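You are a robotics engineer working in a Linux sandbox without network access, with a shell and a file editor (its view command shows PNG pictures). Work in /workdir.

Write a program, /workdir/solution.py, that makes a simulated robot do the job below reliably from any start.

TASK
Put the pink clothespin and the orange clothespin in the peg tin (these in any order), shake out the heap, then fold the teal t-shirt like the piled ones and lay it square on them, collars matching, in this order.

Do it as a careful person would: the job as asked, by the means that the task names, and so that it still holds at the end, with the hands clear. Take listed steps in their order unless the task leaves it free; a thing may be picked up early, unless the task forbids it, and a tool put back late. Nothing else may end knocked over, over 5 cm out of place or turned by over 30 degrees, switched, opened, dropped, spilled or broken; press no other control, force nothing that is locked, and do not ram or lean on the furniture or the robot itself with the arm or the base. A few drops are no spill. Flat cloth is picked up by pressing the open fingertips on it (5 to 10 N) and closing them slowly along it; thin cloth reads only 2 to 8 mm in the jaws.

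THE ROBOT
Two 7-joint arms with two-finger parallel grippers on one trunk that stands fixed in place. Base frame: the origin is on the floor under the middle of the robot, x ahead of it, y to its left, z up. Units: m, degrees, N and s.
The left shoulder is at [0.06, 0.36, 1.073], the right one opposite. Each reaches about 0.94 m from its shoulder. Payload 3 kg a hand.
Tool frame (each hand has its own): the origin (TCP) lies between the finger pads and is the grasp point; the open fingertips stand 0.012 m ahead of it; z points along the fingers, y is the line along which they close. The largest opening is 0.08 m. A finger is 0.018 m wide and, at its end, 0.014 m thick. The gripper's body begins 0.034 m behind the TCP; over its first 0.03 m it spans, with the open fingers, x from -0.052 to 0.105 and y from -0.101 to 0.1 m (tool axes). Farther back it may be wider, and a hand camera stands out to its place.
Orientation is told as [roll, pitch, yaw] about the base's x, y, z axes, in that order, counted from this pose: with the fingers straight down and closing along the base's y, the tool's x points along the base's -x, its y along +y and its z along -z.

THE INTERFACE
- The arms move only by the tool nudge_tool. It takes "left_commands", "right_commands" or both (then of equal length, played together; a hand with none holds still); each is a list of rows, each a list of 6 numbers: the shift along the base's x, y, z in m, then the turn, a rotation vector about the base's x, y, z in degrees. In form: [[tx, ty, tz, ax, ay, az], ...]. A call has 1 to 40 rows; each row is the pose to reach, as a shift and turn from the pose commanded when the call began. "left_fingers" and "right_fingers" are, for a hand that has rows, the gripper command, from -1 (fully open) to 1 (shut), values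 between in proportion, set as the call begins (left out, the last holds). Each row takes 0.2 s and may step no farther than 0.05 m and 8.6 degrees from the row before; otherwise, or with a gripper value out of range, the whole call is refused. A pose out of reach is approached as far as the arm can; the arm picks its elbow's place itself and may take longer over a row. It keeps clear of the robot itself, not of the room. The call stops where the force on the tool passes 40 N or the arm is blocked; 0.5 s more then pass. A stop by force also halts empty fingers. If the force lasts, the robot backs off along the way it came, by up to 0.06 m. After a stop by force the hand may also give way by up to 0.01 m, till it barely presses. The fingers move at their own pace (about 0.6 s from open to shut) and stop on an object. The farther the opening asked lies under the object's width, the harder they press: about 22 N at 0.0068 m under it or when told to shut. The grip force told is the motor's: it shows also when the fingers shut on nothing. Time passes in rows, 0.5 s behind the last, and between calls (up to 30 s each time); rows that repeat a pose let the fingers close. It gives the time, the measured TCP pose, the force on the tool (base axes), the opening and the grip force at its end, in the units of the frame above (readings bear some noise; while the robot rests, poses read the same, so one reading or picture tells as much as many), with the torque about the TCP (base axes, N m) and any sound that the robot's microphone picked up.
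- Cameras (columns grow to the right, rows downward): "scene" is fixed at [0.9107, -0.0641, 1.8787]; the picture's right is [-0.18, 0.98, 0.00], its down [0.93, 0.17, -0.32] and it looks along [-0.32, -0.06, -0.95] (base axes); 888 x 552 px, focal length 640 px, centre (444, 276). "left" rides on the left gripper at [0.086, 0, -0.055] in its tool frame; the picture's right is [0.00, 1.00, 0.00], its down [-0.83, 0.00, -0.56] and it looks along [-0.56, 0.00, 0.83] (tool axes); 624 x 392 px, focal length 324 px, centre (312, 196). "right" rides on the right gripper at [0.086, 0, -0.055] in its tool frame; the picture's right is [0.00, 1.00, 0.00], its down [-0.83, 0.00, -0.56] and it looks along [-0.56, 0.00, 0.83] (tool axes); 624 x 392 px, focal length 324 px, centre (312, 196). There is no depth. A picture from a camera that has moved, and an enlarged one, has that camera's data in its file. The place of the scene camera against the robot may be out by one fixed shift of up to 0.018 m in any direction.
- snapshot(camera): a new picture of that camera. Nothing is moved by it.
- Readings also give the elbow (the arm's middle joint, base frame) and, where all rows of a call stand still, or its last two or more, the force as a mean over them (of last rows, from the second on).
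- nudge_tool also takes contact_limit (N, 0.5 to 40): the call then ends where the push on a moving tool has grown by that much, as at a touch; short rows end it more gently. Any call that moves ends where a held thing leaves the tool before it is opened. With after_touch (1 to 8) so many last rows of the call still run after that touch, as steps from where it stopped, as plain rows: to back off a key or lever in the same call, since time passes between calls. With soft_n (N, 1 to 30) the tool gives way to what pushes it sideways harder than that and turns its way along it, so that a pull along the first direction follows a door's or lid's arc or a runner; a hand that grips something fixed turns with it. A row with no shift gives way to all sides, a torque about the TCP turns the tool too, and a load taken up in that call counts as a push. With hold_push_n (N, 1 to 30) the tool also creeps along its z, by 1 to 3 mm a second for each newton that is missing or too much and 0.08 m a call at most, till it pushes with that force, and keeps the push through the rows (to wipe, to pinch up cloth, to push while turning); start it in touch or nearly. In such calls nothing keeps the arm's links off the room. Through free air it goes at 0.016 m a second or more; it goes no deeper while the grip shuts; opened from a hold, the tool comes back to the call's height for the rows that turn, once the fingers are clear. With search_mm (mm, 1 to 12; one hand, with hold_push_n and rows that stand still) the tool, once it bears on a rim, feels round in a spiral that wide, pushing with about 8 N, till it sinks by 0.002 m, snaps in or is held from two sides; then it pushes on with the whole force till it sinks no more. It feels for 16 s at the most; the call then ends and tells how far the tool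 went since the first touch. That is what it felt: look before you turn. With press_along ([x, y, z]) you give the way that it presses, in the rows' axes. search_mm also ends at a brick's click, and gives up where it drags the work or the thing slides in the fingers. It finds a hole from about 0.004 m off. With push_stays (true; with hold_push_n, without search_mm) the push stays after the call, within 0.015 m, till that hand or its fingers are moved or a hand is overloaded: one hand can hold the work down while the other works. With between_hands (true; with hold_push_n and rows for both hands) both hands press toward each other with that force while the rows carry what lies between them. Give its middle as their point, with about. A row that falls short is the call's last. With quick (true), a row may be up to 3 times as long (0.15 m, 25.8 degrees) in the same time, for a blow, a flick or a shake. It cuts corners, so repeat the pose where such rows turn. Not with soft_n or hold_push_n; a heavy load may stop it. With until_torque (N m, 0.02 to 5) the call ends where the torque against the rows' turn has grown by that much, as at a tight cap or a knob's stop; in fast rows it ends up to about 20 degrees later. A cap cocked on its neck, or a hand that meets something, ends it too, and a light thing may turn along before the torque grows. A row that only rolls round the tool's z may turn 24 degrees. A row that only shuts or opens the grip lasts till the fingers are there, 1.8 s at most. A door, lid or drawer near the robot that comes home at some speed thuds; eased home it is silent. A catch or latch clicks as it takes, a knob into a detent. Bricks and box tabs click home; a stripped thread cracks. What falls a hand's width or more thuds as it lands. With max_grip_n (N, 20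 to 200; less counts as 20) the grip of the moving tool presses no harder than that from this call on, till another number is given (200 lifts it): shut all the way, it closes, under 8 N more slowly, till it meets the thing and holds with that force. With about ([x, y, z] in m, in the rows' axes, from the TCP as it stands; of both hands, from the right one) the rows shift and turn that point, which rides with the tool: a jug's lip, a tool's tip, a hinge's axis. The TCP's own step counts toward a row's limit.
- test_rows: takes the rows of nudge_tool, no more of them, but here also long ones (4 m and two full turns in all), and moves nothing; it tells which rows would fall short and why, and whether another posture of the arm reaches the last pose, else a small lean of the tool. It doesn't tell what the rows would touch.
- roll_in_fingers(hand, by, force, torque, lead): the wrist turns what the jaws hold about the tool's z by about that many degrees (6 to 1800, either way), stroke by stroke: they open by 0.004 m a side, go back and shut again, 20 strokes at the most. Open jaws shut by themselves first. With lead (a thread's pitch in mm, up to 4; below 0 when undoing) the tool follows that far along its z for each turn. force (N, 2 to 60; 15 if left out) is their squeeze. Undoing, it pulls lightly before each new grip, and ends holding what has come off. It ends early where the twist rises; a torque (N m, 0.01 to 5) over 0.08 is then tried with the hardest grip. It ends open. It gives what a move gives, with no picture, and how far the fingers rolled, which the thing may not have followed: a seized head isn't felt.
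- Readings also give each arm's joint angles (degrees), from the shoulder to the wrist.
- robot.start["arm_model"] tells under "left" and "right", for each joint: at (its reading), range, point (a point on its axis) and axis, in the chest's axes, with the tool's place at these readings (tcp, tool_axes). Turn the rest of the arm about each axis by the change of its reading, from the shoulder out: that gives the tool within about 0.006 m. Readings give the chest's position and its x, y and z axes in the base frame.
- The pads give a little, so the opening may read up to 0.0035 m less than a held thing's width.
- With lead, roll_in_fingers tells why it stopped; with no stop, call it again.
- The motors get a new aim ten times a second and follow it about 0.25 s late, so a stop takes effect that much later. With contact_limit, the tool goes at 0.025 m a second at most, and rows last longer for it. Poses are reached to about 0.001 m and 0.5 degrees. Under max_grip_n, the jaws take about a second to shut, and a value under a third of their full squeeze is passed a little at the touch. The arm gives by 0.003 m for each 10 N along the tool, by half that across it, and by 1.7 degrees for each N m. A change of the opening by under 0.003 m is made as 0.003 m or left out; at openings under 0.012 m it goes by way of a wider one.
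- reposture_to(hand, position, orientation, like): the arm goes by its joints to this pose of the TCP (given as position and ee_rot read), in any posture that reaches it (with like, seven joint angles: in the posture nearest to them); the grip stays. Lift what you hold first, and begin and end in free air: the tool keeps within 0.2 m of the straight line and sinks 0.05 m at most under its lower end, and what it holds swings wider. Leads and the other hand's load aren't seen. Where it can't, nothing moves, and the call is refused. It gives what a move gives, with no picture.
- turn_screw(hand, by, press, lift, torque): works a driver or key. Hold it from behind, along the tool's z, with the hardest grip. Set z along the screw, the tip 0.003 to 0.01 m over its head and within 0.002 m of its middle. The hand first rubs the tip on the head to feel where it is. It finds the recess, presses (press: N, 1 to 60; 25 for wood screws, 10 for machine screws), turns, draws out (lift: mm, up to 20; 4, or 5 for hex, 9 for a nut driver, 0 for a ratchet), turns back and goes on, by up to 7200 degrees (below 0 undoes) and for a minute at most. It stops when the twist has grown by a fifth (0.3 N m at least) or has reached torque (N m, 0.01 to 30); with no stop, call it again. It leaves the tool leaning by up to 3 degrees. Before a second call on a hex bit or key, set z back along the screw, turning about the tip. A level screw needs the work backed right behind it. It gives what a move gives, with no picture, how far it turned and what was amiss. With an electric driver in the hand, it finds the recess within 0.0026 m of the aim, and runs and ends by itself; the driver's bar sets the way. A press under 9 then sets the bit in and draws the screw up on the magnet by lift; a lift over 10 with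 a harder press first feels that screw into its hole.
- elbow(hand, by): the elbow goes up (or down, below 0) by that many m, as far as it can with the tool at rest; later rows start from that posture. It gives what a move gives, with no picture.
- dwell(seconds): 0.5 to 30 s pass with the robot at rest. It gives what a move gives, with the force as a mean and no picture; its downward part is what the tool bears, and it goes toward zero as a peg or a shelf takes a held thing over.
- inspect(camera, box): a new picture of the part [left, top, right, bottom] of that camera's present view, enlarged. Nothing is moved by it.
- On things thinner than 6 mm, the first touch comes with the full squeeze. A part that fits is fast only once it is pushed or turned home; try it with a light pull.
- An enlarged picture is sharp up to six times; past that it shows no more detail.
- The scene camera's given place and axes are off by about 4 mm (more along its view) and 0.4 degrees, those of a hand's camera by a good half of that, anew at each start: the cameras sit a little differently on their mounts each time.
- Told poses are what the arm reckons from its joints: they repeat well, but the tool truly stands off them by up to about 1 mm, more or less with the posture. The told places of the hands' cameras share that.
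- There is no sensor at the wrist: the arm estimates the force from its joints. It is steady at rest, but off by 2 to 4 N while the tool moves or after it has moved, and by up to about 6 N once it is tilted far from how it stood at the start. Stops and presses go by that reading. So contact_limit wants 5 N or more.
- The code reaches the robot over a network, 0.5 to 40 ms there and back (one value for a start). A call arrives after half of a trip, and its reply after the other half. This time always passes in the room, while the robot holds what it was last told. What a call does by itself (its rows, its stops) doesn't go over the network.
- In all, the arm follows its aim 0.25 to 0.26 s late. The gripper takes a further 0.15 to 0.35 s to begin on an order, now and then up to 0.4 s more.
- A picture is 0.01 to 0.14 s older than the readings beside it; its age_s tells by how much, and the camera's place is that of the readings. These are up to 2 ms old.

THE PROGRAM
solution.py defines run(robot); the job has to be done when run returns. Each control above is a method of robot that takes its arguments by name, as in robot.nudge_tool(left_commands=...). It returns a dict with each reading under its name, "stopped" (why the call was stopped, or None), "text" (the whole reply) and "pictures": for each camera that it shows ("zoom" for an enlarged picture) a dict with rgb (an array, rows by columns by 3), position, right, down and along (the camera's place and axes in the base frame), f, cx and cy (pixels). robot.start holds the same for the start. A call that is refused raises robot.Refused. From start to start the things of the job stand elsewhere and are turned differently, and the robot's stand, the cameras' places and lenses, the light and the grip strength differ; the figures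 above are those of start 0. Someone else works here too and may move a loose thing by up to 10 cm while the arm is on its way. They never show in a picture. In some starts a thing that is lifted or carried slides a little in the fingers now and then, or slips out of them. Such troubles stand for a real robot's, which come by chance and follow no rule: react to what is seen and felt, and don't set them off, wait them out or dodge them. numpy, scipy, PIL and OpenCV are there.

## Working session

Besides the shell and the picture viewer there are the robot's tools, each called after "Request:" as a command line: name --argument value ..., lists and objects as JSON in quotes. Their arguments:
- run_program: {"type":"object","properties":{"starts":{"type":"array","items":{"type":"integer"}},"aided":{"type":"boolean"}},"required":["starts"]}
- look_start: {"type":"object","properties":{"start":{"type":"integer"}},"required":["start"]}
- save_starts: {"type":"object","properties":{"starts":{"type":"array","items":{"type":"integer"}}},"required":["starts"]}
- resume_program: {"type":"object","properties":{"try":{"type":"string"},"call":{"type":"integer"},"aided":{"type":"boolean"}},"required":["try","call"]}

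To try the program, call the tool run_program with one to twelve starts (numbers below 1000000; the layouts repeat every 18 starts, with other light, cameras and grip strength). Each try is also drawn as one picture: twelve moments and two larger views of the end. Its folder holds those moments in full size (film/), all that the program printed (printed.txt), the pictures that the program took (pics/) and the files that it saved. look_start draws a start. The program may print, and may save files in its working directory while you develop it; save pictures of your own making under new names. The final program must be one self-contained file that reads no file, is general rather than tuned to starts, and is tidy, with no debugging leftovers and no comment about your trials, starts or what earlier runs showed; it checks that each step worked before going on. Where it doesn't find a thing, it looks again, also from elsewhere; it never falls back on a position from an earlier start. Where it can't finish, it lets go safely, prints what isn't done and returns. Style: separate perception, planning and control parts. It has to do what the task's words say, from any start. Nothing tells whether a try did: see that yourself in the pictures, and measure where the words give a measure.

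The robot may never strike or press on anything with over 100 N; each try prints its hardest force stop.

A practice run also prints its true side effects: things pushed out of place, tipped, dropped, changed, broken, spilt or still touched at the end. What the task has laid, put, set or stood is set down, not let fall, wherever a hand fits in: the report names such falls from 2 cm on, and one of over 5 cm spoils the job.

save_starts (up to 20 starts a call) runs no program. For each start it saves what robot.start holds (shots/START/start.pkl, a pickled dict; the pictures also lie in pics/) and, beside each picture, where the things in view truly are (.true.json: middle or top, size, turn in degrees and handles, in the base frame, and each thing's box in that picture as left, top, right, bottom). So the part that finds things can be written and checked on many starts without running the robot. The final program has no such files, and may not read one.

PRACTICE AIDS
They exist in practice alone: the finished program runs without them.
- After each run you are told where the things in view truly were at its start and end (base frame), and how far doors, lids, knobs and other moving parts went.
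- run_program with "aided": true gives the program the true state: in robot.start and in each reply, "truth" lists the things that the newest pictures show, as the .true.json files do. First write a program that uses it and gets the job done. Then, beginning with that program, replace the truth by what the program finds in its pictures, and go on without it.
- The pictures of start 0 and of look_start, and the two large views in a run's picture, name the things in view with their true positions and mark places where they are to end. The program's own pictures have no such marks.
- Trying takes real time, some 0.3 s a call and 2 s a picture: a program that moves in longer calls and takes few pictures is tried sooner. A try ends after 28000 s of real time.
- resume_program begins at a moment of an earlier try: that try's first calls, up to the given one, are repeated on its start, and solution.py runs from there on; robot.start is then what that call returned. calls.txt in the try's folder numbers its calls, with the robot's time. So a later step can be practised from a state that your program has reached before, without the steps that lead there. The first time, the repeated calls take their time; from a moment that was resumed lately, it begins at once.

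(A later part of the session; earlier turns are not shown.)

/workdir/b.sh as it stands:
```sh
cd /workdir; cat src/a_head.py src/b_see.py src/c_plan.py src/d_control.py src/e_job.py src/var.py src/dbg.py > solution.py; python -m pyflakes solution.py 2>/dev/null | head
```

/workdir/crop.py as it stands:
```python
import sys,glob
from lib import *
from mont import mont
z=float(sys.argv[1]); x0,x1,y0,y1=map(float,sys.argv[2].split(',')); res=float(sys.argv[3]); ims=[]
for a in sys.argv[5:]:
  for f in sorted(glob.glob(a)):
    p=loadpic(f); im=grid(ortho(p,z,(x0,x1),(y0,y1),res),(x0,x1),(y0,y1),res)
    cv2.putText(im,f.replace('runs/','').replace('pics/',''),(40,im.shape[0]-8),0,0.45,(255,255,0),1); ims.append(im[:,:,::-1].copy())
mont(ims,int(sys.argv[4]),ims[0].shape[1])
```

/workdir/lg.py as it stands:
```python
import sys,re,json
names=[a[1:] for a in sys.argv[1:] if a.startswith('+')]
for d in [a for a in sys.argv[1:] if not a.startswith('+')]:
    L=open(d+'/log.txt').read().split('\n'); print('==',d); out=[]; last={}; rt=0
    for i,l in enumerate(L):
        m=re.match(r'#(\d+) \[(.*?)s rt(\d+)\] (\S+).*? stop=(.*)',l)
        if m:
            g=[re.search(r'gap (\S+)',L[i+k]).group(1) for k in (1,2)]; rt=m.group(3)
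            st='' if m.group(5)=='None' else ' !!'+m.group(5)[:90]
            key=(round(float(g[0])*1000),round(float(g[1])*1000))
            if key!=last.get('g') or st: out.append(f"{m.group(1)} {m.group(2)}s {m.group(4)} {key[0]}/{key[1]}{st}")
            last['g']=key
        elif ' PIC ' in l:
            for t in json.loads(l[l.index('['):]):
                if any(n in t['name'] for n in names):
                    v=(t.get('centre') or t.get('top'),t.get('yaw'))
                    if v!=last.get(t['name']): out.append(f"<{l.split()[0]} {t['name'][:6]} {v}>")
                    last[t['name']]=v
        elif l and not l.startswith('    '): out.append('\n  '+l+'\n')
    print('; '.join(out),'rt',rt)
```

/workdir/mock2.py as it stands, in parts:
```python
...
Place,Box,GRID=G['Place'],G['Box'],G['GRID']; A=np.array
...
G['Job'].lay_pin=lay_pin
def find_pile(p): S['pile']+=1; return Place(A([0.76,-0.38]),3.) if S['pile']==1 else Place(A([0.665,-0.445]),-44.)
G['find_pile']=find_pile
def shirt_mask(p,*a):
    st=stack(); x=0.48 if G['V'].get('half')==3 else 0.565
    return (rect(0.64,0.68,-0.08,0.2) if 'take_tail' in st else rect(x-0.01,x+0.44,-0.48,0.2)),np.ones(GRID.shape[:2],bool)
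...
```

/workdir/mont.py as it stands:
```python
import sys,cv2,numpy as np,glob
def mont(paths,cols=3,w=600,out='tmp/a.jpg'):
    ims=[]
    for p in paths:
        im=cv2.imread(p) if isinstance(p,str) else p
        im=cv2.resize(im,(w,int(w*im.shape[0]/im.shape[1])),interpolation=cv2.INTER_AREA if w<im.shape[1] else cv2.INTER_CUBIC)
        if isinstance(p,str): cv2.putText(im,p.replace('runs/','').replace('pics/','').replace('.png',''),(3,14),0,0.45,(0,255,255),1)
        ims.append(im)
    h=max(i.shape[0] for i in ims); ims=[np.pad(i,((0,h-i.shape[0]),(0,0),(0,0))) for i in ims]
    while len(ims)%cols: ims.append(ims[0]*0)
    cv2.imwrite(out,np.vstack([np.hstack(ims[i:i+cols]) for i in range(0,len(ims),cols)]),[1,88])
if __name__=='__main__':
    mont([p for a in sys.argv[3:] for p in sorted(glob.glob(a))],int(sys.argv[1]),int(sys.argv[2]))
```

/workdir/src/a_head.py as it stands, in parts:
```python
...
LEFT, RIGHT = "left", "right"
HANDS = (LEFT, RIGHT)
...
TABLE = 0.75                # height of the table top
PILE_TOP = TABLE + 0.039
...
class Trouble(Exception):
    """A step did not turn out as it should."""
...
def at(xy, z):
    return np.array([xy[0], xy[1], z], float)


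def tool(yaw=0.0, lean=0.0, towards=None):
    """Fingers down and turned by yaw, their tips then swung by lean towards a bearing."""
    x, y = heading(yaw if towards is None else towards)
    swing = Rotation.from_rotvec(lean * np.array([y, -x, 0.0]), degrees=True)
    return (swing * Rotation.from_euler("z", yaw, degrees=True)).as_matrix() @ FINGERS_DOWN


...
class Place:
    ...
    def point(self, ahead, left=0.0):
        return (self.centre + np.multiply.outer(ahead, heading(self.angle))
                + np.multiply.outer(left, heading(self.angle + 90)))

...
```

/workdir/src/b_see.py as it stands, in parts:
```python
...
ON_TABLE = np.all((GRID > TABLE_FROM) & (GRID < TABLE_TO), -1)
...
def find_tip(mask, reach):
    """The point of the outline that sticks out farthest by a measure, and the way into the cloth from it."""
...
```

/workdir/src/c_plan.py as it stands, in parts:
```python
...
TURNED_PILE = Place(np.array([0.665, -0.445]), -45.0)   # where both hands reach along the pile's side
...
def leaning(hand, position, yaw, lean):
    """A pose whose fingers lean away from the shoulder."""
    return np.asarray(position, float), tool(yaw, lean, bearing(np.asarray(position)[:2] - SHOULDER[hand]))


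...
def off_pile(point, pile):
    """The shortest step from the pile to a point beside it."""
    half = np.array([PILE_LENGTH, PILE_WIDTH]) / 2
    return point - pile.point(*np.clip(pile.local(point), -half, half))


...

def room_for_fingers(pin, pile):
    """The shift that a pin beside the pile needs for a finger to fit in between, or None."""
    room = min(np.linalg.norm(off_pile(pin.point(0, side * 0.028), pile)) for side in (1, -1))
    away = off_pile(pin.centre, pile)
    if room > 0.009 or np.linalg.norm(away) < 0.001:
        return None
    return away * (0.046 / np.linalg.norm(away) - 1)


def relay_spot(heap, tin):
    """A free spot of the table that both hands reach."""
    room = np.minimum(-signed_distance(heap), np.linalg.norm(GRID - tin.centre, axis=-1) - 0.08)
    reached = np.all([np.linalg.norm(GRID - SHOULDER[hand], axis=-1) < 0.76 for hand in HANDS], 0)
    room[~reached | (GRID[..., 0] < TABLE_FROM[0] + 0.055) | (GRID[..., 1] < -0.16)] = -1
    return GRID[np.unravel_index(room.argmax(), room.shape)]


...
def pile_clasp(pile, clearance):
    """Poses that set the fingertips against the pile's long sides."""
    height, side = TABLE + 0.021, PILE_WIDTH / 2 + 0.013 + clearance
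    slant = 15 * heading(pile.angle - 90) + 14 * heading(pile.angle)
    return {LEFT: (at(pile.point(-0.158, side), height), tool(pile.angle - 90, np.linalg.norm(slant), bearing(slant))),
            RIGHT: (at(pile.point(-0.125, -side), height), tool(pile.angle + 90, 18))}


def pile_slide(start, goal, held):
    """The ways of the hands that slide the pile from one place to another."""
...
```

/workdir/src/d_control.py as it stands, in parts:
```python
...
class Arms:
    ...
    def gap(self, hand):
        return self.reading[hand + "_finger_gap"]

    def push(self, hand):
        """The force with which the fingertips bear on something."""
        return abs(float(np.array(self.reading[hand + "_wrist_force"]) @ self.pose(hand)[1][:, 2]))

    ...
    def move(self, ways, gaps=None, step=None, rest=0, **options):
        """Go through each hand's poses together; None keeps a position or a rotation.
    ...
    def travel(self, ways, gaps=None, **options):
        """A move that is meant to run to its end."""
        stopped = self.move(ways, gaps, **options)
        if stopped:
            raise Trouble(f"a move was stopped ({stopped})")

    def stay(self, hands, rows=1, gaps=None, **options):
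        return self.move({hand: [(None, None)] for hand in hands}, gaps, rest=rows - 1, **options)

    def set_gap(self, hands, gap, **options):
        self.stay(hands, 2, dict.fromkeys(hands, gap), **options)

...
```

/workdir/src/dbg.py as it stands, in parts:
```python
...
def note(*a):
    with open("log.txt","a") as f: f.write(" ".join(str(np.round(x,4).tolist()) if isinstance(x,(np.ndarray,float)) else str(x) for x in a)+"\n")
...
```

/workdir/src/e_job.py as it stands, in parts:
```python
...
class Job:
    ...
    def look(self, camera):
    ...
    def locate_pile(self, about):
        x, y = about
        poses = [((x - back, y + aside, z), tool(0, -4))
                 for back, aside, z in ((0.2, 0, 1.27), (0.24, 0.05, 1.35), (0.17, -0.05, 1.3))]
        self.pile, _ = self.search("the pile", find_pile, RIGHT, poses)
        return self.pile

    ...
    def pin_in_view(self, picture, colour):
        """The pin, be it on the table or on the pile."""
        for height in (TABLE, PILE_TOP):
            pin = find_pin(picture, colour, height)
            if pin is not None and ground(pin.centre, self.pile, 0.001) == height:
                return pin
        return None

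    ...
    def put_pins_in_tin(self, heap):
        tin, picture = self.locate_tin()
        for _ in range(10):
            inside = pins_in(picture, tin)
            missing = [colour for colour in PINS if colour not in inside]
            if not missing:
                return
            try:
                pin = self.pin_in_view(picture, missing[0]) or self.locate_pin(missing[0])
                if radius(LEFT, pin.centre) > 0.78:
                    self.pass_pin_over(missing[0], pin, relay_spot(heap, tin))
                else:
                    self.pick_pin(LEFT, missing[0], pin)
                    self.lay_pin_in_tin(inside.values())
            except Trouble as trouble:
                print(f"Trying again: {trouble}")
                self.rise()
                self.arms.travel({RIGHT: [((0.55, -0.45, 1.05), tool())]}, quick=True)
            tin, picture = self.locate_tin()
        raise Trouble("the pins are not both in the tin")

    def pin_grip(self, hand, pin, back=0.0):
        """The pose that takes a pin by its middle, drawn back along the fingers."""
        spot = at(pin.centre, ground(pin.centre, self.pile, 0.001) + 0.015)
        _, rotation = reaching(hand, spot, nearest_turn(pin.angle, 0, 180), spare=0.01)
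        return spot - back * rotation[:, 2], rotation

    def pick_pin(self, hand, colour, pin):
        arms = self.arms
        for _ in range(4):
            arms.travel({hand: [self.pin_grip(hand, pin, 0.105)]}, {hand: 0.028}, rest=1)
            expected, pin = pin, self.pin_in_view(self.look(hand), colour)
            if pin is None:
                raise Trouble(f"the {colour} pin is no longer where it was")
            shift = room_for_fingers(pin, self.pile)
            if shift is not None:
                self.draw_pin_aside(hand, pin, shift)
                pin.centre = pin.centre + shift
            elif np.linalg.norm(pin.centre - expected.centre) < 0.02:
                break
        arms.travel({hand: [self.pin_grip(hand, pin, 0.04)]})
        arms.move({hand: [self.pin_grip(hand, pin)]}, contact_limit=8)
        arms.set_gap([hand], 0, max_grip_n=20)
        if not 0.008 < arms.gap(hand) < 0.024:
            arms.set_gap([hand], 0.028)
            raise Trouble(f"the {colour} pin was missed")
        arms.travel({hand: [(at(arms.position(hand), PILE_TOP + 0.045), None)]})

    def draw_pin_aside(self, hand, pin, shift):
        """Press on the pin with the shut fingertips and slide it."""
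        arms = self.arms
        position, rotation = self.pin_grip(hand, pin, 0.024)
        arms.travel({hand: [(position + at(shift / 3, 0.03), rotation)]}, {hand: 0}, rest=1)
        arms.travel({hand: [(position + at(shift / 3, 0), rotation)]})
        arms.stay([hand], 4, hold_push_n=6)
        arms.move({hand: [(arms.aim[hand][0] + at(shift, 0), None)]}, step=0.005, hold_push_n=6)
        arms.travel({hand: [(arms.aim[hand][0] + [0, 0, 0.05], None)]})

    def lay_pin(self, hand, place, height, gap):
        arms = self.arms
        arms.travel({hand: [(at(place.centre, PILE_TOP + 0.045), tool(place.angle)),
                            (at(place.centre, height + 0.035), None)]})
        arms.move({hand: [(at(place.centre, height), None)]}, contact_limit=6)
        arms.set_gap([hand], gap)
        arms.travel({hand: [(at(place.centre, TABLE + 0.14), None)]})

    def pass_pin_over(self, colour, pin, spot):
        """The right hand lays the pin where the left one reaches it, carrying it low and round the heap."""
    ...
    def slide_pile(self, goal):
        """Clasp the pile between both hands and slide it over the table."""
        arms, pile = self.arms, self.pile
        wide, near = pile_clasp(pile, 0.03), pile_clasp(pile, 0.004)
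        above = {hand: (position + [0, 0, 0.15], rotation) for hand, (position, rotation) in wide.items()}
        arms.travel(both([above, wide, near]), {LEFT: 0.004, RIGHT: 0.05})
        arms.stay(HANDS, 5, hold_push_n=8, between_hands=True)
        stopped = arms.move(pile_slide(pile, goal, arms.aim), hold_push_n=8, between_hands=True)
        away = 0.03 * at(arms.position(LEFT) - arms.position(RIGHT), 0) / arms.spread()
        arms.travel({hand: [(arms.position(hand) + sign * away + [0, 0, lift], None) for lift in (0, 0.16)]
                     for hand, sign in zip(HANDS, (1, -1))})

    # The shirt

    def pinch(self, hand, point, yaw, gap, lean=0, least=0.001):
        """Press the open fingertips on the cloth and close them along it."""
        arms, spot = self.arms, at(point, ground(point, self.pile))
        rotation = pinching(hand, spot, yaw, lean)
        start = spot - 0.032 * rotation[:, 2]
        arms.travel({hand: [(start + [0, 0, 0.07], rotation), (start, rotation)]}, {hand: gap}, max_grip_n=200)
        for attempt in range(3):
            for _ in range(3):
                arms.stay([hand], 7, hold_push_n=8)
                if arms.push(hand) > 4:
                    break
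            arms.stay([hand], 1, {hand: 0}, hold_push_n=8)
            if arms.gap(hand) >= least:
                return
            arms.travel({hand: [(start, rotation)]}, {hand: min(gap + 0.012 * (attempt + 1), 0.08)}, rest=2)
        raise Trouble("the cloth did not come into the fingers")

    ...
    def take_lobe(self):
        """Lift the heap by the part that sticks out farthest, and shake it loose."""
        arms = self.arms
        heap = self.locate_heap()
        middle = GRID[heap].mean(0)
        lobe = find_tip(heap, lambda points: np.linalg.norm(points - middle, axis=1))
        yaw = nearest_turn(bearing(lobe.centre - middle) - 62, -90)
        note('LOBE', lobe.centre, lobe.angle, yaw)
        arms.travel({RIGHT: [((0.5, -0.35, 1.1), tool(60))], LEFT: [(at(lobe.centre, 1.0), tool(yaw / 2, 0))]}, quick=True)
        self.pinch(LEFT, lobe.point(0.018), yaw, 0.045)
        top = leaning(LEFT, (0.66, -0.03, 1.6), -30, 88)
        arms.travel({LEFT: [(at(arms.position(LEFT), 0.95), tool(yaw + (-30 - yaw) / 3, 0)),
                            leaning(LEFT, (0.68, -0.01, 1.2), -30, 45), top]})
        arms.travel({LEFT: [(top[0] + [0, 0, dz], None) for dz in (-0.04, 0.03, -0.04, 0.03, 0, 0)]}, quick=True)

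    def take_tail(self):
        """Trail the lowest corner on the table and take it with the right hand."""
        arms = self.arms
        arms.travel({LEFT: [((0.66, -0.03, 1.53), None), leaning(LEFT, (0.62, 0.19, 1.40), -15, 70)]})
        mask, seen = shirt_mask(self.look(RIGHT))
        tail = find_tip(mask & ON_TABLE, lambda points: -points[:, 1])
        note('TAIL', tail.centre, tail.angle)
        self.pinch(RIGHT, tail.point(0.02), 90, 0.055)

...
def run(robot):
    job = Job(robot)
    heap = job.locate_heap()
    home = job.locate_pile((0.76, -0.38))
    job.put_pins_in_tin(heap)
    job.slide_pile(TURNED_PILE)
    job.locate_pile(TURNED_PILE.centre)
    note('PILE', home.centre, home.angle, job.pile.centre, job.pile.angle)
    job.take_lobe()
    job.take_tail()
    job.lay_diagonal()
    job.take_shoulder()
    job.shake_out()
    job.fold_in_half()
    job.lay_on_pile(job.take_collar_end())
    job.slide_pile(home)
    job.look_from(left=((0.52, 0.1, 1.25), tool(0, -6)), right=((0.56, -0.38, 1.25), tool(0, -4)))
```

```bash
cd /workdir; grep -h "PILE\|LOBE" runs/019*/log.txt; python lg.py runs/019_start8 +pink | cut -c1-900; f=$(ls runs/019_start1/pics/*_right.png | tail -1); g=$(ls runs/019_start2/pics/*_right.png | tail -1); python mont.py 3 520 $f $g runs/019_start1/film/*1[12]*.png runs/019_start8/pics/01[0-9]_right.png; ls runs/019_start1/film; grep -A2 "slide_pile" runs/019_start0/log.txt | cut -c1-150
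```

```text
PILE [0.7611, -0.3972] 3.1798 [0.7111, -0.4385] -28.4742
LOBE [0.6484, -0.122] 59.5285 -186.6958
PILE [0.7618, -0.4027] 3.8141 [0.69, -0.446] -32.7843
LOBE [0.6544, -0.1256] 62.0833 -185.4436
PILE [0.761, -0.4019] 3.3665 [0.6783, -0.4476] -37.875
LOBE [0.7982, 0.0972] -117.7868 3.1342
PILE [0.7665, -0.4011] 3.4682 [0.6828, -0.4478] -35.8161
LOBE [0.8018, 0.0996] -111.2235 3.4333
PILE [0.7672, -0.4015] 3.6914 [0.699, -0.4485] -32.3196
LOBE [0.8008, 0.0998] -112.4278 3.8645
PILE [0.7624, -0.4001] 4.0496 [0.6796, -0.4471] -36.9643
LOBE [0.8008, 0.1034] -114.8085 4.3703
PILE [0.7697, -0.4013] 3.2705 [0.6784, -0.4415] -39.1737
LOBE [0.654, -0.1195] 56.1324 -188.313
PILE [0.7627, -0.3666] 2.4896 [0.6934, -0.4399] -33.6901
LOBE [0.8018, 0.1016] -114.4635 3.91
PILE [0.7659, -0.4008] 3.6914 [0.6833, -0.4486] -36.6897
LOBE [0.8036, 0.102] -117.2919 2.9597
PILE [0.7571, -0.3932] 2.5261 [0.7105, -0.4381] -29.5388
LOBE [0.6505, -0.12] 58.1716 -187.0401
PILE [0.755, -0.3876] 3.6914 [0.6737, -0.4398] -39.4278
LOBE [0.6524, -0.1207] 56.9508 -187.4205
== runs/019_start8

  VARIANT {'half': 2, 'end': 'I'}
; 1 1.4s look_from:584 80/80; <#2 pink c ([0.657, -0.573, 0.758], -93.0)>; 10 7.4s pick_pin:664 80/28; 12 8.7s draw_pin_aside:686 80/0; 17 14.4s pick_pin:664 80/28; <#18 pink c ([0.658, -0.571, 0.758], -92.0)>; 19 15.7s draw_pin_aside:686 80/0; 24 21.7s pick_pin:664 80/28; 26 22.9s draw_pin_aside:686 80/0; 31 28.6s pick_pin:664 80/28; 33 29.9s draw_pin_aside:686 80/0; 41 39.7s pick_pin:678 80/28; <#45 pink c ([0.658, -0.558, 0.758], -96.0)>; 50 48.3s draw_pin_aside:686 80/11; 51 49.0s draw_pin_aside:687 80/0; 55 54.5s pick_pin:664 80/28; 57 56.4s draw_pin_aside:686 80/1; 62 63.0s pick_pin:664 80/28; 64 64.7s draw_pin_aside:686 80/0; 69 71.4s pick_pin:664 80/28; 71 73.1s draw_pin_aside:686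 80/8; 72 74.0s draw_pin_aside:687 80/0; 79 83.5s pick_pin:678 80/28; <#83 pink c ([0.658, -0.557, 0.758], -96.0)>; 88 93.1s draw_pin_aside:686 80/0; 93 100.1s pick_pin:664 80/28; 95 101.9s draw_pin_asid
  Traceback (most recent call last):
; 
    File "solution.py", line 964, in run
; 
    File "solution.py", line 909, in run
; 
    File "solution.py", line 653, in put_pins_in_tin
; 
  <run_path>.Trouble: the pins are not both in the tin
 rt 721
00_0s.png
01_12s.png
02_23s.png
03_36s.png
04_48s.png
05_59s.png
06_76s.png
07_87s.png
08_98s.png
09_113s.png
10_132s.png
11_143s.png
#75 [96.1s rt204] slide_pile:723 run:910 stop=None
     l [0.5938, -0.2461, 0.7706] [14.3, -14.9, -88.7] F [3.0, 0.5, -0.8] gap 0.0042 q [38.7, 64.6, 13.5, 69.7, -25.6, 27.7, -23.6]
     r [0.6443, -0.5644, 0.7681] [-0.1, -17.9, 93.4] F [0.8, 0.9, 0.1] gap 0.0499 q [-1.8, 45.8, -23.0, 100.6, 43.1, 52.5, -144.5]
#76 [97.6s rt209] slide_pile:724 run:910 stop=None
     l [0.596, -0.2558, 0.7703] [14.3, -14.8, -88.6] F [2.3, 5.3, 1.3] gap 0.0042 q [39.5, 66.7, 13.7, 65.7, -25.2, 29.7, -24.0]
     r [0.6422, -0.5552, 0.7685] [-0.1, -17.8, 92.9] F [2.1, -4.4, 1.3] gap 0.0499 q [-1.0, 44.9, -22.8, 102.2, 43.3, 51.5, -143.9]
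#77 [100.5s rt220] slide_pile:725 run:910 stop=None
     l [0.66, -0.2336, 0.7739] [14.4, -14.9, -134.3] F [4.3, 6.1, 3.6] gap 0.0045 q [32.5, 87.6, 34.5, 27.9, -20.9, 54.8, -91.2]
     r [0.4668, -0.4563, 0.7685] [-0.5, -17.5, 44.5] F [-3.2, -9.6, -0.1] gap 0.0506 q [5.6, 21.9, -13.7, 145.1, 84.9, 18.3, -133.7]
#78 [103.0s rt224] slide_pile:727 run:910 stop=None
     l [0.6748, -0.2148, 0.9309] [14.3, -15.0, -134.4] F [-1.1, 2.0, 0.7] gap 0.0042 q [25.6, 65.7, 32.6, 46.3, -15.3, 59.1, -89.2]
     r [0.4499, -0.4752, 0.9278] [-0.3, -17.7, 45.3] F [-0.3, 0.8, -0.6] gap 0.0499 q [2.3, -12.5, -21.9, 158.4, 25.0, 27.5, -86.4]
```

View /workdir/tmp/a.jpg

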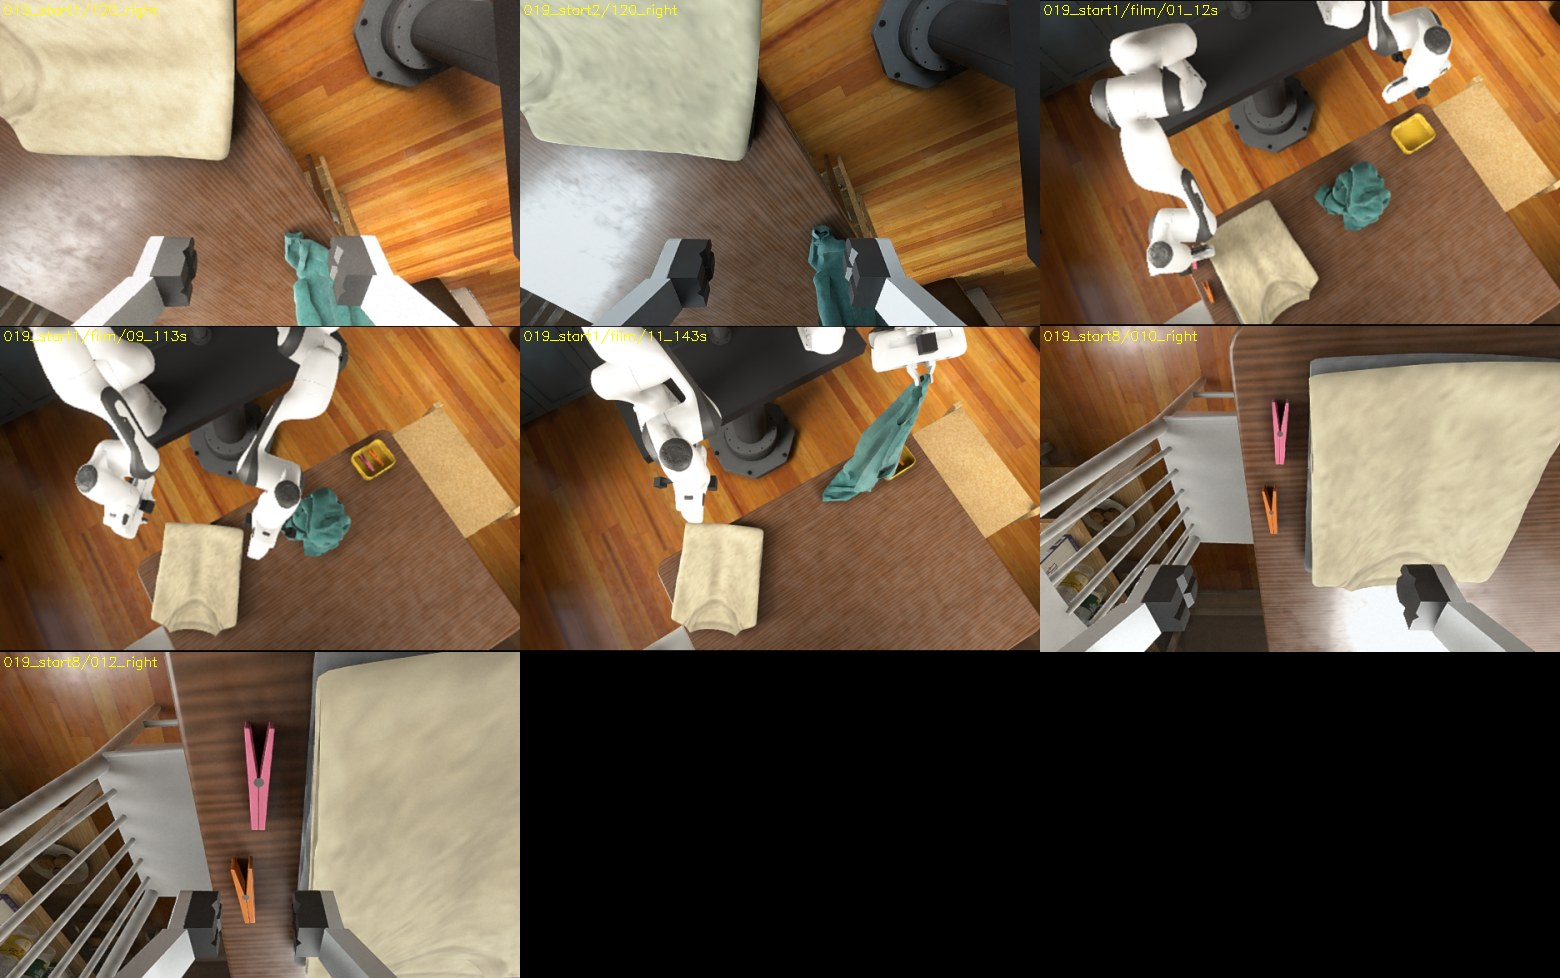

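```bash
cd /workdir && grep -v "^     l" runs/019_start8/log.txt | sed -n '14,70p' | sed -E 's/q \[.*//; s/\{"name": "(peg|teal|fold|oran)[^}]*\},?//g' | cut -c1-150 | paste - - | cut -c1-230; grep -c draw_pin runs/019*/log.txt;  grep -v "^     l" runs/019_start0/log.txt | grep -A3 draw_pin | sed -E 's/q \[.*//; s/\{"name": "(peg|teal|fold|pink)[^}]*\},?//g' | cut -c1-150
```

```text
#9 PIC right look:574 [{"name": "pink clothespin", "centre": [0.657, -0.573, 0.758], "yaw": -93.0},      ]	#10 [7.4s rt15] pick_pin:664 pass_pin_over:703 stop=None
     r [0.6583, -0.573, 0.8697] [0.0, 0.1, -2.3] F [-0.3, 0.5, 0.7] gap 0.0277 	#11 PIC right look:574 [{"name": "pink clothespin", "centre": [0.657, -0.573, 0.758], "yaw": -93.0},      ]
#12 [8.7s rt18] draw_pin_aside:686 pick_pin:670 stop=None	     r [0.6594, -0.5799, 0.8189] [0.0, 0.2, -3.3] F [0.1, 0.1, 0.5] gap 0.0 
#13 [9.4s rt19] draw_pin_aside:687 pick_pin:670 stop=None	     r [0.6593, -0.5809, 0.7893] [0.0, 0.2, -3.3] F [-1.2, 1.9, 0.5] gap 0.0 
#14 [10.7s rt21] draw_pin_aside:688 pick_pin:670 stop=None	     r [0.659, -0.5808, 0.7805] [0.0, 0.2, -3.3] F [-0.1, 1.0, 1.2] gap 0.0 
#15 [12.1s rt24] draw_pin_aside:689 pick_pin:670 stop=None	     r [0.6601, -0.5999, 0.7763] [0.0, 0.2, -3.3] F [0.2, 0.3, 2.6] gap 0.0 
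#16 [13.0s rt26] draw_pin_aside:690 pick_pin:670 stop=None	     r [0.6596, -0.5992, 0.825] [0.0, 0.2, -3.2] F [0.3, 0.3, 0.4] gap 0.0 
#17 [14.4s rt28] pick_pin:664 pass_pin_over:703 stop=None	     r [0.6597, -0.5936, 0.8692] [-0.1, -0.2, -2.8] F [-1.0, 0.4, -0.4] gap 0.0281 
#18 PIC right look:574 [{"name": "pink clothespin", "centre": [0.658, -0.571, 0.758], "yaw": -92.0},      ]	#19 [15.7s rt31] draw_pin_aside:686 pick_pin:670 stop=None
     r [0.6584, -0.579, 0.8181] [-0.1, -0.2, -2.3] F [-0.6, 0.6, 0.5] gap 0.0 	#20 [16.4s rt32] draw_pin_aside:687 pick_pin:670 stop=None
     r [0.6592, -0.5792, 0.789] [-0.1, -0.2, -2.3] F [0.2, 0.0, 1.7] gap 0.0 	#21 [17.8s rt34] draw_pin_aside:688 pick_pin:670 stop=None
     r [0.659, -0.5789, 0.7822] [-0.1, -0.2, -2.3] F [-0.1, 0.6, 2.2] gap 0.0 	#22 [19.3s rt37] draw_pin_aside:689 pick_pin:670 stop=None
     r [0.6597, -0.6006, 0.776] [0.0, -0.2, -2.3] F [0.3, 2.1, 2.1] gap 0.0 	#23 [20.3s rt38] draw_pin_aside:690 pick_pin:670 stop=None
     r [0.6604, -0.6004, 0.826] [0.0, -0.2, -2.3] F [1.1, 1.3, 0.5] gap 0.0 	#24 [21.7s rt40] pick_pin:664 pass_pin_over:703 stop=None
     r [0.66, -0.5933, 0.8701] [0.0, 0.0, -2.2] F [0.5, 0.4, 0.8] gap 0.0281 	#25 PIC right look:574 [{"name": "pink clothespin", "centre": [0.658, -0.571, 0.758], "yaw": -92.0},      ]
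#26 [22.9s rt43] draw_pin_aside:686 pick_pin:670 stop=None	     r [0.6593, -0.5785, 0.8191] [-0.1, 0.0, -2.2] F [-0.5, 1.0, 0.1] gap 0.0 
#27 [23.7s rt45] draw_pin_aside:687 pick_pin:670 stop=None	     r [0.6593, -0.5793, 0.7896] [-0.1, 0.1, -2.2] F [0.0, 0.8, 1.4] gap 0.0 
#28 [25.0s rt47] draw_pin_aside:688 pick_pin:670 stop=None	     r [0.6591, -0.5792, 0.7811] [-0.1, 0.0, -2.2] F [-0.4, 0.1, 1.5] gap 0.0 
#29 [26.6s rt49] draw_pin_aside:689 pick_pin:670 stop=None	     r [0.6606, -0.601, 0.7753] [0.0, 0.0, -2.2] F [-0.4, 1.2, 0.5] gap 0.0 
#30 [27.7s rt51] draw_pin_aside:690 pick_pin:670 stop=None	     r [0.6601, -0.6007, 0.8255] [-0.1, 0.0, -2.2] F [-0.6, 0.1, 0.7] gap 0.0 
#31 [28.6s rt53] pick_pin:664 pass_pin_over:703 stop=None	     r [0.6595, -0.5929, 0.8703] [-0.1, -0.1, -2.2] F [-1.3, 1.1, 1.2] gap 0.0281 
#32 PIC right look:574 [{"name": "pink clothespin", "centre": [0.658, -0.571, 0.758], "yaw": -92.0},      ]	#33 [29.9s rt57] draw_pin_aside:686 pick_pin:670 stop=None
     r [0.6592, -0.5785, 0.8191] [-0.1, -0.1, -2.8] F [-0.1, 0.2, 1.6] gap 0.0 	#34 [30.6s rt58] draw_pin_aside:687 pick_pin:670 stop=None
     r [0.6588, -0.5783, 0.79] [-0.1, -0.2, -2.7] F [-0.7, 0.9, 1.5] gap 0.0 	#35 [31.9s rt60] draw_pin_aside:688 pick_pin:670 stop=None
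     r [0.659, -0.5782, 0.7836] [-0.1, -0.1, -2.7] F [-0.3, 1.1, 1.4] gap 0.0 	#36 [33.5s rt63] draw_pin_aside:689 pick_pin:670 stop=None
     r [0.6609, -0.6006, 0.7745] [-0.1, -0.1, -2.7] F [0.1, 0.5, 1.3] gap 0.0 	#37 [34.4s rt64] draw_pin_aside:690 pick_pin:670 stop=None
     r [0.6602, -0.5998, 0.8245] [-0.1, -0.1, -2.8] F [0.8, 0.6, 0.9] gap 0.0 	#38 [35.3s rt67] pick_pin:674 pass_pin_over:703 stop=None
     r [0.6601, -0.5933, 0.8049] [0.0, 0.1, -3.3] F [-0.9, 1.1, 1.6] gap 0.0 	#39 [37.4s rt70] pick_pin:675 pass_pin_over:703 stop=None
     r [0.6597, -0.5932, 0.765] [0.0, 0.1, -3.3] F [-0.1, -0.7, 1.4] gap 0.0 	
runs/019_start0/log.txt:5
runs/019_start1/log.txt:10
runs/019_start13/log.txt:5
runs/019_start14/log.txt:0
runs/019_start17/log.txt:5
runs/019_start2/log.txt:10
runs/019_start3/log.txt:10
runs/019_start4/log.txt:0
runs/019_start5/log.txt:10
runs/019_start7/log.txt:0
runs/019_start8/log.txt:200
runs/019_start9/log.txt:0
#42 [50.0s rt103] draw_pin_aside:686 pick_pin:670 stop=None
     r [0.7819, -0.5719, 0.8185] [0.2, 0.1, 0.4] F [0.1, 1.3, -1.9] gap 0.0 
#43 [50.8s rt104] draw_pin_aside:687 pick_pin:670 stop=None
     r [0.7825, -0.5719, 0.7886] [0.2, 0.1, 0.4] F [0.5, 0.5, -1.5] gap 0.0 
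#44 [52.1s rt106] draw_pin_aside:688 pick_pin:670 stop=None
     r [0.782, -0.5719, 0.7802] [0.2, 0.0, 0.4] F [1.8, 1.8, 2.0] gap 0.0 
#45 [53.5s rt108] draw_pin_aside:689 pick_pin:670 stop=None
     r [0.7835, -0.5893, 0.7782] [0.2, 0.0, 0.4] F [1.7, 2.9, 4.4] gap 0.0 
#46 [54.4s rt109] draw_pin_aside:690 pick_pin:670 stop=None
     r [0.7825, -0.5897, 0.825] [0.2, 0.0, 0.4] F [0.1, 0.4, -1.3] gap 0.0 
#47 [55.4s rt111] pick_pin:664 pass_pin_over:703 stop=None
     r [0.7824, -0.5857, 0.8669] [-0.3, 0.0, 0.9] F [-1.3, -0.4, -1.5] gap 0.0282 
```

```bash
cd /workdir && python - <<'E'
s=open('src/c_plan.py').read()
a=s.index('def room_for_fingers'); b=s.index('def relay_spot')
s=s[:a]+s[b:]
s=s.replace("pile.point(-0.158, side)","pile.point(-0.152, side)").replace("pile.point(-0.125, -side)","pile.point(-0.145, -side)")
open('src/c_plan.py','w').write(s)
s=open('src/d_control.py').read()
s=s.replace('''    def set_gap(''','''    def press(self, hand, force, rows=7):
        """Creep along the fingers till they bear on something."""
        for _ in range(4):
            self.stay([hand], rows, hold_push_n=force)
            if self.push(hand) > force / 2:
                return
        raise Trouble("the fingertips met nothing")

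    def set_gap(''')
open('src/d_control.py','w').write(s)
s=open('src/e_job.py').read()
a=s.index('    def pick_pin'); b=s.index('    def lay_pin(')
s=s[:a]+'''    def pick_pin(self, hand, colour, pin):
        arms, hemmed_in = self.arms, False
        for _ in range(5):
            arms.travel({hand: [self.pin_grip(hand, pin, 0.105)]}, {hand: 0.028}, rest=1)
            expected, pin = pin, self.pin_in_view(self.look(hand), colour)
            if pin is None:
                raise Trouble(f"the {colour} pin is no longer where it was")
            if np.linalg.norm(pin.centre - expected.centre) > 0.02:
                hemmed_in = False
            elif hemmed_in:
                pin.centre, hemmed_in = self.draw_pin_from_pile(hand, pin), False
            else:
                arms.travel({hand: [self.pin_grip(hand, pin, 0.04)]})
                arms.move({hand: [self.pin_grip(hand, pin)]}, contact_limit=8)
                hemmed_in = (arms.position(hand)[2] > TABLE + 0.024
                             and 0.001 < np.linalg.norm(off_pile(pin.centre, self.pile)) < 0.042)
                if not hemmed_in:
                    arms.set_gap([hand], 0, max_grip_n=20)
                    if 0.008 < arms.gap(hand) < 0.024:
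                        arms.travel({hand: [(at(arms.position(hand), PILE_TOP + 0.045), None)]})
                        return
                    arms.set_gap([hand], 0.028)
                    break
        raise Trouble(f"the {colour} pin was missed")

    def draw_pin_from_pile(self, hand, pin):
        """Make room for a finger: press on the pin with the shut fingertips and slide it aside."""
        arms, away = self.arms, off_pile(pin.centre, self.pile)
        distance = np.linalg.norm(away)
        position, rotation = self.pin_grip(hand, pin, 0.02)
        position += at(away / distance * max(0.024 - distance, 0), 0)
        arms.travel({hand: [(position + [0, 0, 0.03], rotation)]}, {hand: 0}, rest=1)
        arms.travel({hand: [(position, rotation)]})
        arms.press(hand, 8, 5)
        shift = away / distance * (0.047 - distance)
        arms.move({hand: [(arms.aim[hand][0] + at(shift, 0), None)]}, step=0.005, hold_push_n=8)
        arms.travel({hand: [(arms.aim[hand][0] + [0, 0, 0.05], None)]})
        return pin.centre + shift

'''+s[b:]
s=s.replace('''            for _ in range(3):
                arms.stay([hand], 7, hold_push_n=8)
                if arms.push(hand) > 4:
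                    break
''','''            arms.press(hand, 8)
''')
s=s.replace("for _ in range(10):\n            inside","for _ in range(8):\n            inside")
s=s.replace("{LEFT: 0.004, RIGHT: 0.05}","{LEFT: 0.004, RIGHT: 0.025}").replace("arms.stay(HANDS, 5, hold_push_n=8, between_hands=True)","arms.stay(HANDS, 6, hold_push_n=15, between_hands=True)").replace("stopped = arms.move(pile_slide(pile, goal, arms.aim), hold_push_n=8,","arms.move(pile_slide(pile, goal, arms.aim), hold_push_n=15,")
s=s.replace('''    # The shirt
''','''    def bring_pile(self, goal):
        for _ in range(3):
            self.slide_pile(goal)
            pile = self.locate_pile(goal.centre)
            note('PILE', pile.centre, pile.angle)
            if np.linalg.norm(pile.centre - goal.centre) < 0.018 and abs(pile.angle - goal.angle) < 4:
                return
        raise Trouble("the pile did not slide as it should")

    # The shirt
''')
s=s.replace('''    job.slide_pile(TURNED_PILE)
    job.locate_pile(TURNED_PILE.centre)
    note('PILE', home.centre, home.angle, job.pile.centre, job.pile.angle)
''','''    job.bring_pile(TURNED_PILE)
''')
s=s.replace("RIGHT: [((0.5, -0.35, 1.1), tool(60))]","RIGHT: [((0.56, -0.40, 1.1), tool(70))]")
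s=s.replace('''        arms.travel({LEFT: [((0.66, -0.03, 1.53), None), leaning(LEFT, (0.62, 0.19, 1.40), -15, 70)]})
        mask, seen = shirt_mask(self.look(RIGHT))
        tail = find_tip(mask & ON_TABLE, lambda points: -points[:, 1])
''','''        arms.travel({LEFT: [((0.67, -0.05, 1.53), None), leaning(LEFT, (0.64, 0.17, 1.40), -15, 70)],
                     RIGHT: [(None, None), ((0.61, -0.22, 1.03), tool(85))]}, rest=1)
        mask, seen = shirt_mask(self.look(RIGHT), TABLE + 0.008)
        tail = find_tip(mask & ON_TABLE, lambda points: -points[:, 1])
''')
s=s.replace("top = leaning(LEFT, (0.66, -0.03, 1.6), -30, 88)","top = leaning(LEFT, (0.67, -0.05, 1.6), -30, 88)")
open('src/e_job.py','w').write(s)
s=open('mock2.py').read()
s=s.replace("Place(A([0.665,-0.445]),-44.)","Place(A([0.665,-0.445]),-44.)")
open('mock2.py','w').write(s)
E
sh b.sh; for n in 0 9; do python mock2.py $n | grep -v clearance; done; python crop.py 0.76 0.5,0.8,-0.15,0.2 0.001 4 'runs/005_start*/pics/01[5-7]_right.png' >/dev/null; ls runs/005_start1/pics | head -30 | tr '\n' ' '
```

```text
Traceback (most recent call last):
  File "solution.py", line 976, in run
    try: _run(spy)
         ~~~~^^^^^
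  File "solution.py", line 928, in run
    job.take_shoulder()
    ~~~~~~~~~~~~~~~~~^^
  File "solution.py", line 819, in take_shoulder
    self.pinch(LEFT, neck.point(-0.10, 0.222), neck.angle - 180, 0.04)
    ~~~~~~~~~~^^^^^^^^^^^^^^^^^^^^^^^^^^^^^^^^^^^^^^^^^^^^^^^^^^^^^^^^
  File "solution.py", line 755, in pinch
    arms.press(hand, 8)
    ~~~~~~~~~~^^^^^^^^^
  File "solution.py", line 518, in press
    raise Trouble("the fingertips met nothing")
Trouble: the fingertips met nothing

{'half': 1, 'end': 'S'}
call 52 slide_pile:732 bring_pile:739 left short 0.005 dq 20 [ 0.671 -0.225  0.771] [ 35.  84.  19.  30.  -2.  54. -99.]
call 53 slide_pile:734 bring_pile:739 left short 0.007 dq 10 [ 0.691 -0.203  0.931] [ 35.  79.  18.  15.  -0.  74. -98.]
call 53 slide_pile:734 bring_pile:739 right short 0.000 dq 25 [ 0.429 -0.477  0.931] [  9. -18. -32. 162.  16.  27. -81.]
call 55 look_from:583 locate_heap:607 left short 0.088 dq 61 [0.523 0.157 1.249] [ 18.  51.  99.   6. -90. 146.  29.]
call 56 take_lobe:783 run:925 left short 0.097 dq 22 [ 0.589 -0.097  0.945] [ 34.  83. 101.   6. -90. 105. -52.]
call 57 pinch:753 take_lobe:784 left short 0.065 dq 8 [ 0.609 -0.069  0.773] [  32.   98.   98.    6.  -90.   92. -150.]
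call 58 press:515 pinch:755 left short 0.060 dq 1 [ 0.607 -0.07   0.76 ] [  32.   99.   98.    6.  -89.   90. -150.]
call 59 pinch:756 take_lobe:784 left short 0.060 dq 0 [ 0.607 -0.07   0.76 ] [  32.   99.   98.    6.  -89.   90. -150.]
call 60 take_lobe:786 run:925 left short 0.122 dq 8 [ 0.621 -0.015  1.607] [ 29.  42.  87.   6. -89.  60.  10.]
call 61 take_lobe:788 run:925 left short 0.062 dq 6 [ 0.649 -0.035  1.572] [ 30.  47.  86.   6. -89.  55.  10.]
call 62 take_tail:793 run:926 left short 0.187 dq 5 [0.619 0.185 1.372] [ 12.  46.  94.   6. -89.  85.   4.]
call 66 lay_diagonal:803 run:927 left short 0.272 dq 10 [0.433 0.339 1.229] [-18.  43. 128.   6. -90. 140. -88.]
call 67 stretch:770 lay_diagonal:805 left short 0.251 dq 2 [0.434 0.362 1.231] [-22.  44. 131.   6. -90. 141. -91.]
call 68 lay_diagonal:807 run:927 left short 0.387 dq 156 [0.704 0.154 0.693] [  24.   99.  -38.    6. -164.  -33.  119.]
call 69 lay_diagonal:809 run:927 left short 0.109 dq 0 [0.704 0.154 0.693] [  24.   99.  -38.    6. -164.  -33.  119.]
call 70 lay_diagonal:810 run:927 left short 0.258 dq 5 [0.701 0.216 1.009] [  25.   99.  -63.    6. -164.  -33.  119.]
call 71 look_from:583 take_shoulder:813 left short 0.508 dq 52 [0.407 0.066 1.314] [  11.   76.   59.    6. -164.  -33.  119.]
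call 72 pinch:753 take_shoulder:819 left short 0.603 dq 24 [0.217 0.048 0.894] [  37.   99.  -62.    6. -164.  -33.  119.]
call 73 press:515 pinch:755 left short 0.597 dq 2 [0.212 0.061 0.896] [  35.   99.  -61.    6. -164.  -33.  119.]
call 74 press:515 pinch:755 left short 0.611 dq 2 [0.206 0.073 0.898] [  33.   99.  -61.    6. -164.  -33.  119.]
call 75 press:515 pinch:755 left short 0.625 dq 2 [0.2   0.086 0.9  ] [  31.   99.  -60.    6. -164.  -33.  119.]
call 76 press:515 pinch:755 left short 0.639 dq 2 [0.195 0.099 0.902] [  29.   99.  -59.    6. -164.  -33.  119.]
e - 180, 0.04)
    ~~~~~~~~~~^^^^^^^^^^^^^^^^^^^^^^^^^^^^^^^^^^^^^^^^^^^^^^^^^^^^^^^^
  File "solution.py", line 755, in pinch
    arms.press(hand, 8)
    ~~~~~~~~~~^^^^^^^^^
  File "solution.py", line 518, in press
    raise Trouble("the fingertips met nothing")
Trouble: the fingertips met nothing

time 118.60000000000005 {'put_pins_in_tin': 2, 'slide_pile': 58, 'take_lobe': 69, 'take_tail': 87, 'lay_diagonal': 94, 'take_shoulder': 106}
Traceback (most recent call last):
  File "solution.py", line 976, in run
    try: _run(spy)
         ~~~~^^^^^
  File "solution.py", line 928, in run
    job.take_shoulder()
    ~~~~~~~~~~~~~~~~~^^
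  File "solution.py", line 819, in take_shoulder
    self.pinch(LEFT, neck.point(-0.10, 0.222), neck.angle - 180, 0.04)
    ~~~~~~~~~~^^^^^^^^^^^^^^^^^^^^^^^^^^^^^^^^^^^^^^^^^^^^^^^^^^^^^^^^
  File "solution.py", line 755, in pinch
    arms.press(hand, 8)
    ~~~~~~~~~~^^^^^^^^^
  File "solution.py", line 518, in press
    raise Trouble("the fingertips met nothing")
Trouble: the fingertips met nothing

{'half': 3, 'end': 'I'}
call 52 slide_pile:732 bring_pile:739 left short 0.004 dq 16 [ 0.671 -0.224  0.771] [ 37.  89.  19.  21.  -2.  58. -99.]
call 53 slide_pile:734 bring_pile:739 left short 0.006 dq 11 [ 0.691 -0.202  0.931] [ 36.  80.  18.  14.  -1.  74. -98.]
call 55 look_from:583 locate_heap:607 left short 0.088 dq 62 [0.523 0.157 1.249] [ 18.  51.  99.   6. -90. 146.  29.]
call 56 take_lobe:783 run:925 left short 0.097 dq 22 [ 0.589 -0.097  0.945] [ 34.  83. 101.   6. -90. 105. -52.]
call 57 pinch:753 take_lobe:784 left short 0.065 dq 8 [ 0.609 -0.069  0.773] [  32.   98.   98.    6.  -90.   92. -150.]
call 58 press:515 pinch:755 left short 0.060 dq 1 [ 0.607 -0.07   0.76 ] [  32.   99.   98.    6.  -89.   90. -150.]
call 59 pinch:756 take_lobe:784 left short 0.060 dq 0 [ 0.607 -0.07   0.76 ] [  32.   99.   98.    6.  -89.   90. -150.]
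call 60 take_lobe:786 run:925 left short 0.122 dq 8 [ 0.621 -0.015  1.607] [ 29.  42.  87.   6. -89.  60.  10.]
call 61 take_lobe:788 run:925 left short 0.062 dq 6 [ 0.649 -0.035  1.572] [ 30.  47.  86.   6. -89.  55.  10.]
call 62 take_tail:793 run:926 left short 0.187 dq 5 [0.619 0.185 1.372] [ 12.  46.  94.   6. -89.  85.   4.]
call 66 lay_diagonal:803 run:927 left short 0.272 dq 10 [0.433 0.339 1.229] [-18.  43. 128.   6. -90. 140. -88.]
call 67 stretch:770 lay_diagonal:805 left short 0.251 dq 2 [0.434 0.362 1.231] [-22.  44. 131.   6. -90. 141. -91.]
call 68 lay_diagonal:807 run:927 left short 0.387 dq 157 [0.704 0.154 0.693] [  24.   99.  -38.    6. -164.  -33.  119.]
call 69 lay_diagonal:809 run:927 left short 0.109 dq 0 [0.704 0.154 0.693] [  24.   99.  -38.    6. -164.  -33.  119.]
call 70 lay_diagonal:810 run:927 left short 0.258 dq 5 [0.701 0.216 1.009] [  25.   99.  -63.    6. -164.  -33.  119.]
call 71 look_from:583 take_shoulder:813 left short 0.508 dq 52 [0.407 0.066 1.314] [  11.   76.   59.    6. -164.  -33.  119.]
call 72 pinch:753 take_shoulder:819 left short 0.603 dq 25 [0.217 0.048 0.894] [  37.   99.  -62.    6. -164.  -33.  119.]
call 73 press:515 pinch:755 left short 0.597 dq 2 [0.212 0.061 0.896] [  35.   99.  -61.    6. -164.  -33.  119.]
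call 74 press:515 pinch:755 left short 0.611 dq 2 [0.206 0.073 0.898] [  33.   99.  -61.    6. -164.  -33.  119.]
call 75 press:515 pinch:755 left short 0.625 dq 2 [0.2   0.086 0.9  ] [  31.   99.  -60.    6. -164.  -33.  119.]
call 76 press:515 pinch:755 left short 0.639 dq 2 [0.195 0.099 0.902] [  29.   99.  -59.    6. -164.  -33.  119.]
e - 180, 0.04)
    ~~~~~~~~~~^^^^^^^^^^^^^^^^^^^^^^^^^^^^^^^^^^^^^^^^^^^^^^^^^^^^^^^^
  File "solution.py", line 755, in pinch
    arms.press(hand, 8)
    ~~~~~~~~~~^^^^^^^^^
  File "solution.py", line 518, in press
    raise Trouble("the fingertips met nothing")
Trouble: the fingertips met nothing

time 118.60000000000005 {'put_pins_in_tin': 2, 'slide_pile': 58, 'take_lobe': 69, 'take_tail': 87, 'lay_diagonal': 94, 'take_shoulder': 106}
000_left.json 000_left.png 000_right.json 000_right.png 000_scene.json 000_scene.png 010_right.json 010_right.png 015_right.json 015_right.png 018_scene.json 018_scene.png 020_scene.json 020_scene.png 024_left.json 024_left.png 029_left.json 029_left.png 032_scene.json 032_scene.png 033_left.json 033_left.png 034_right.json 034_right.png 
```

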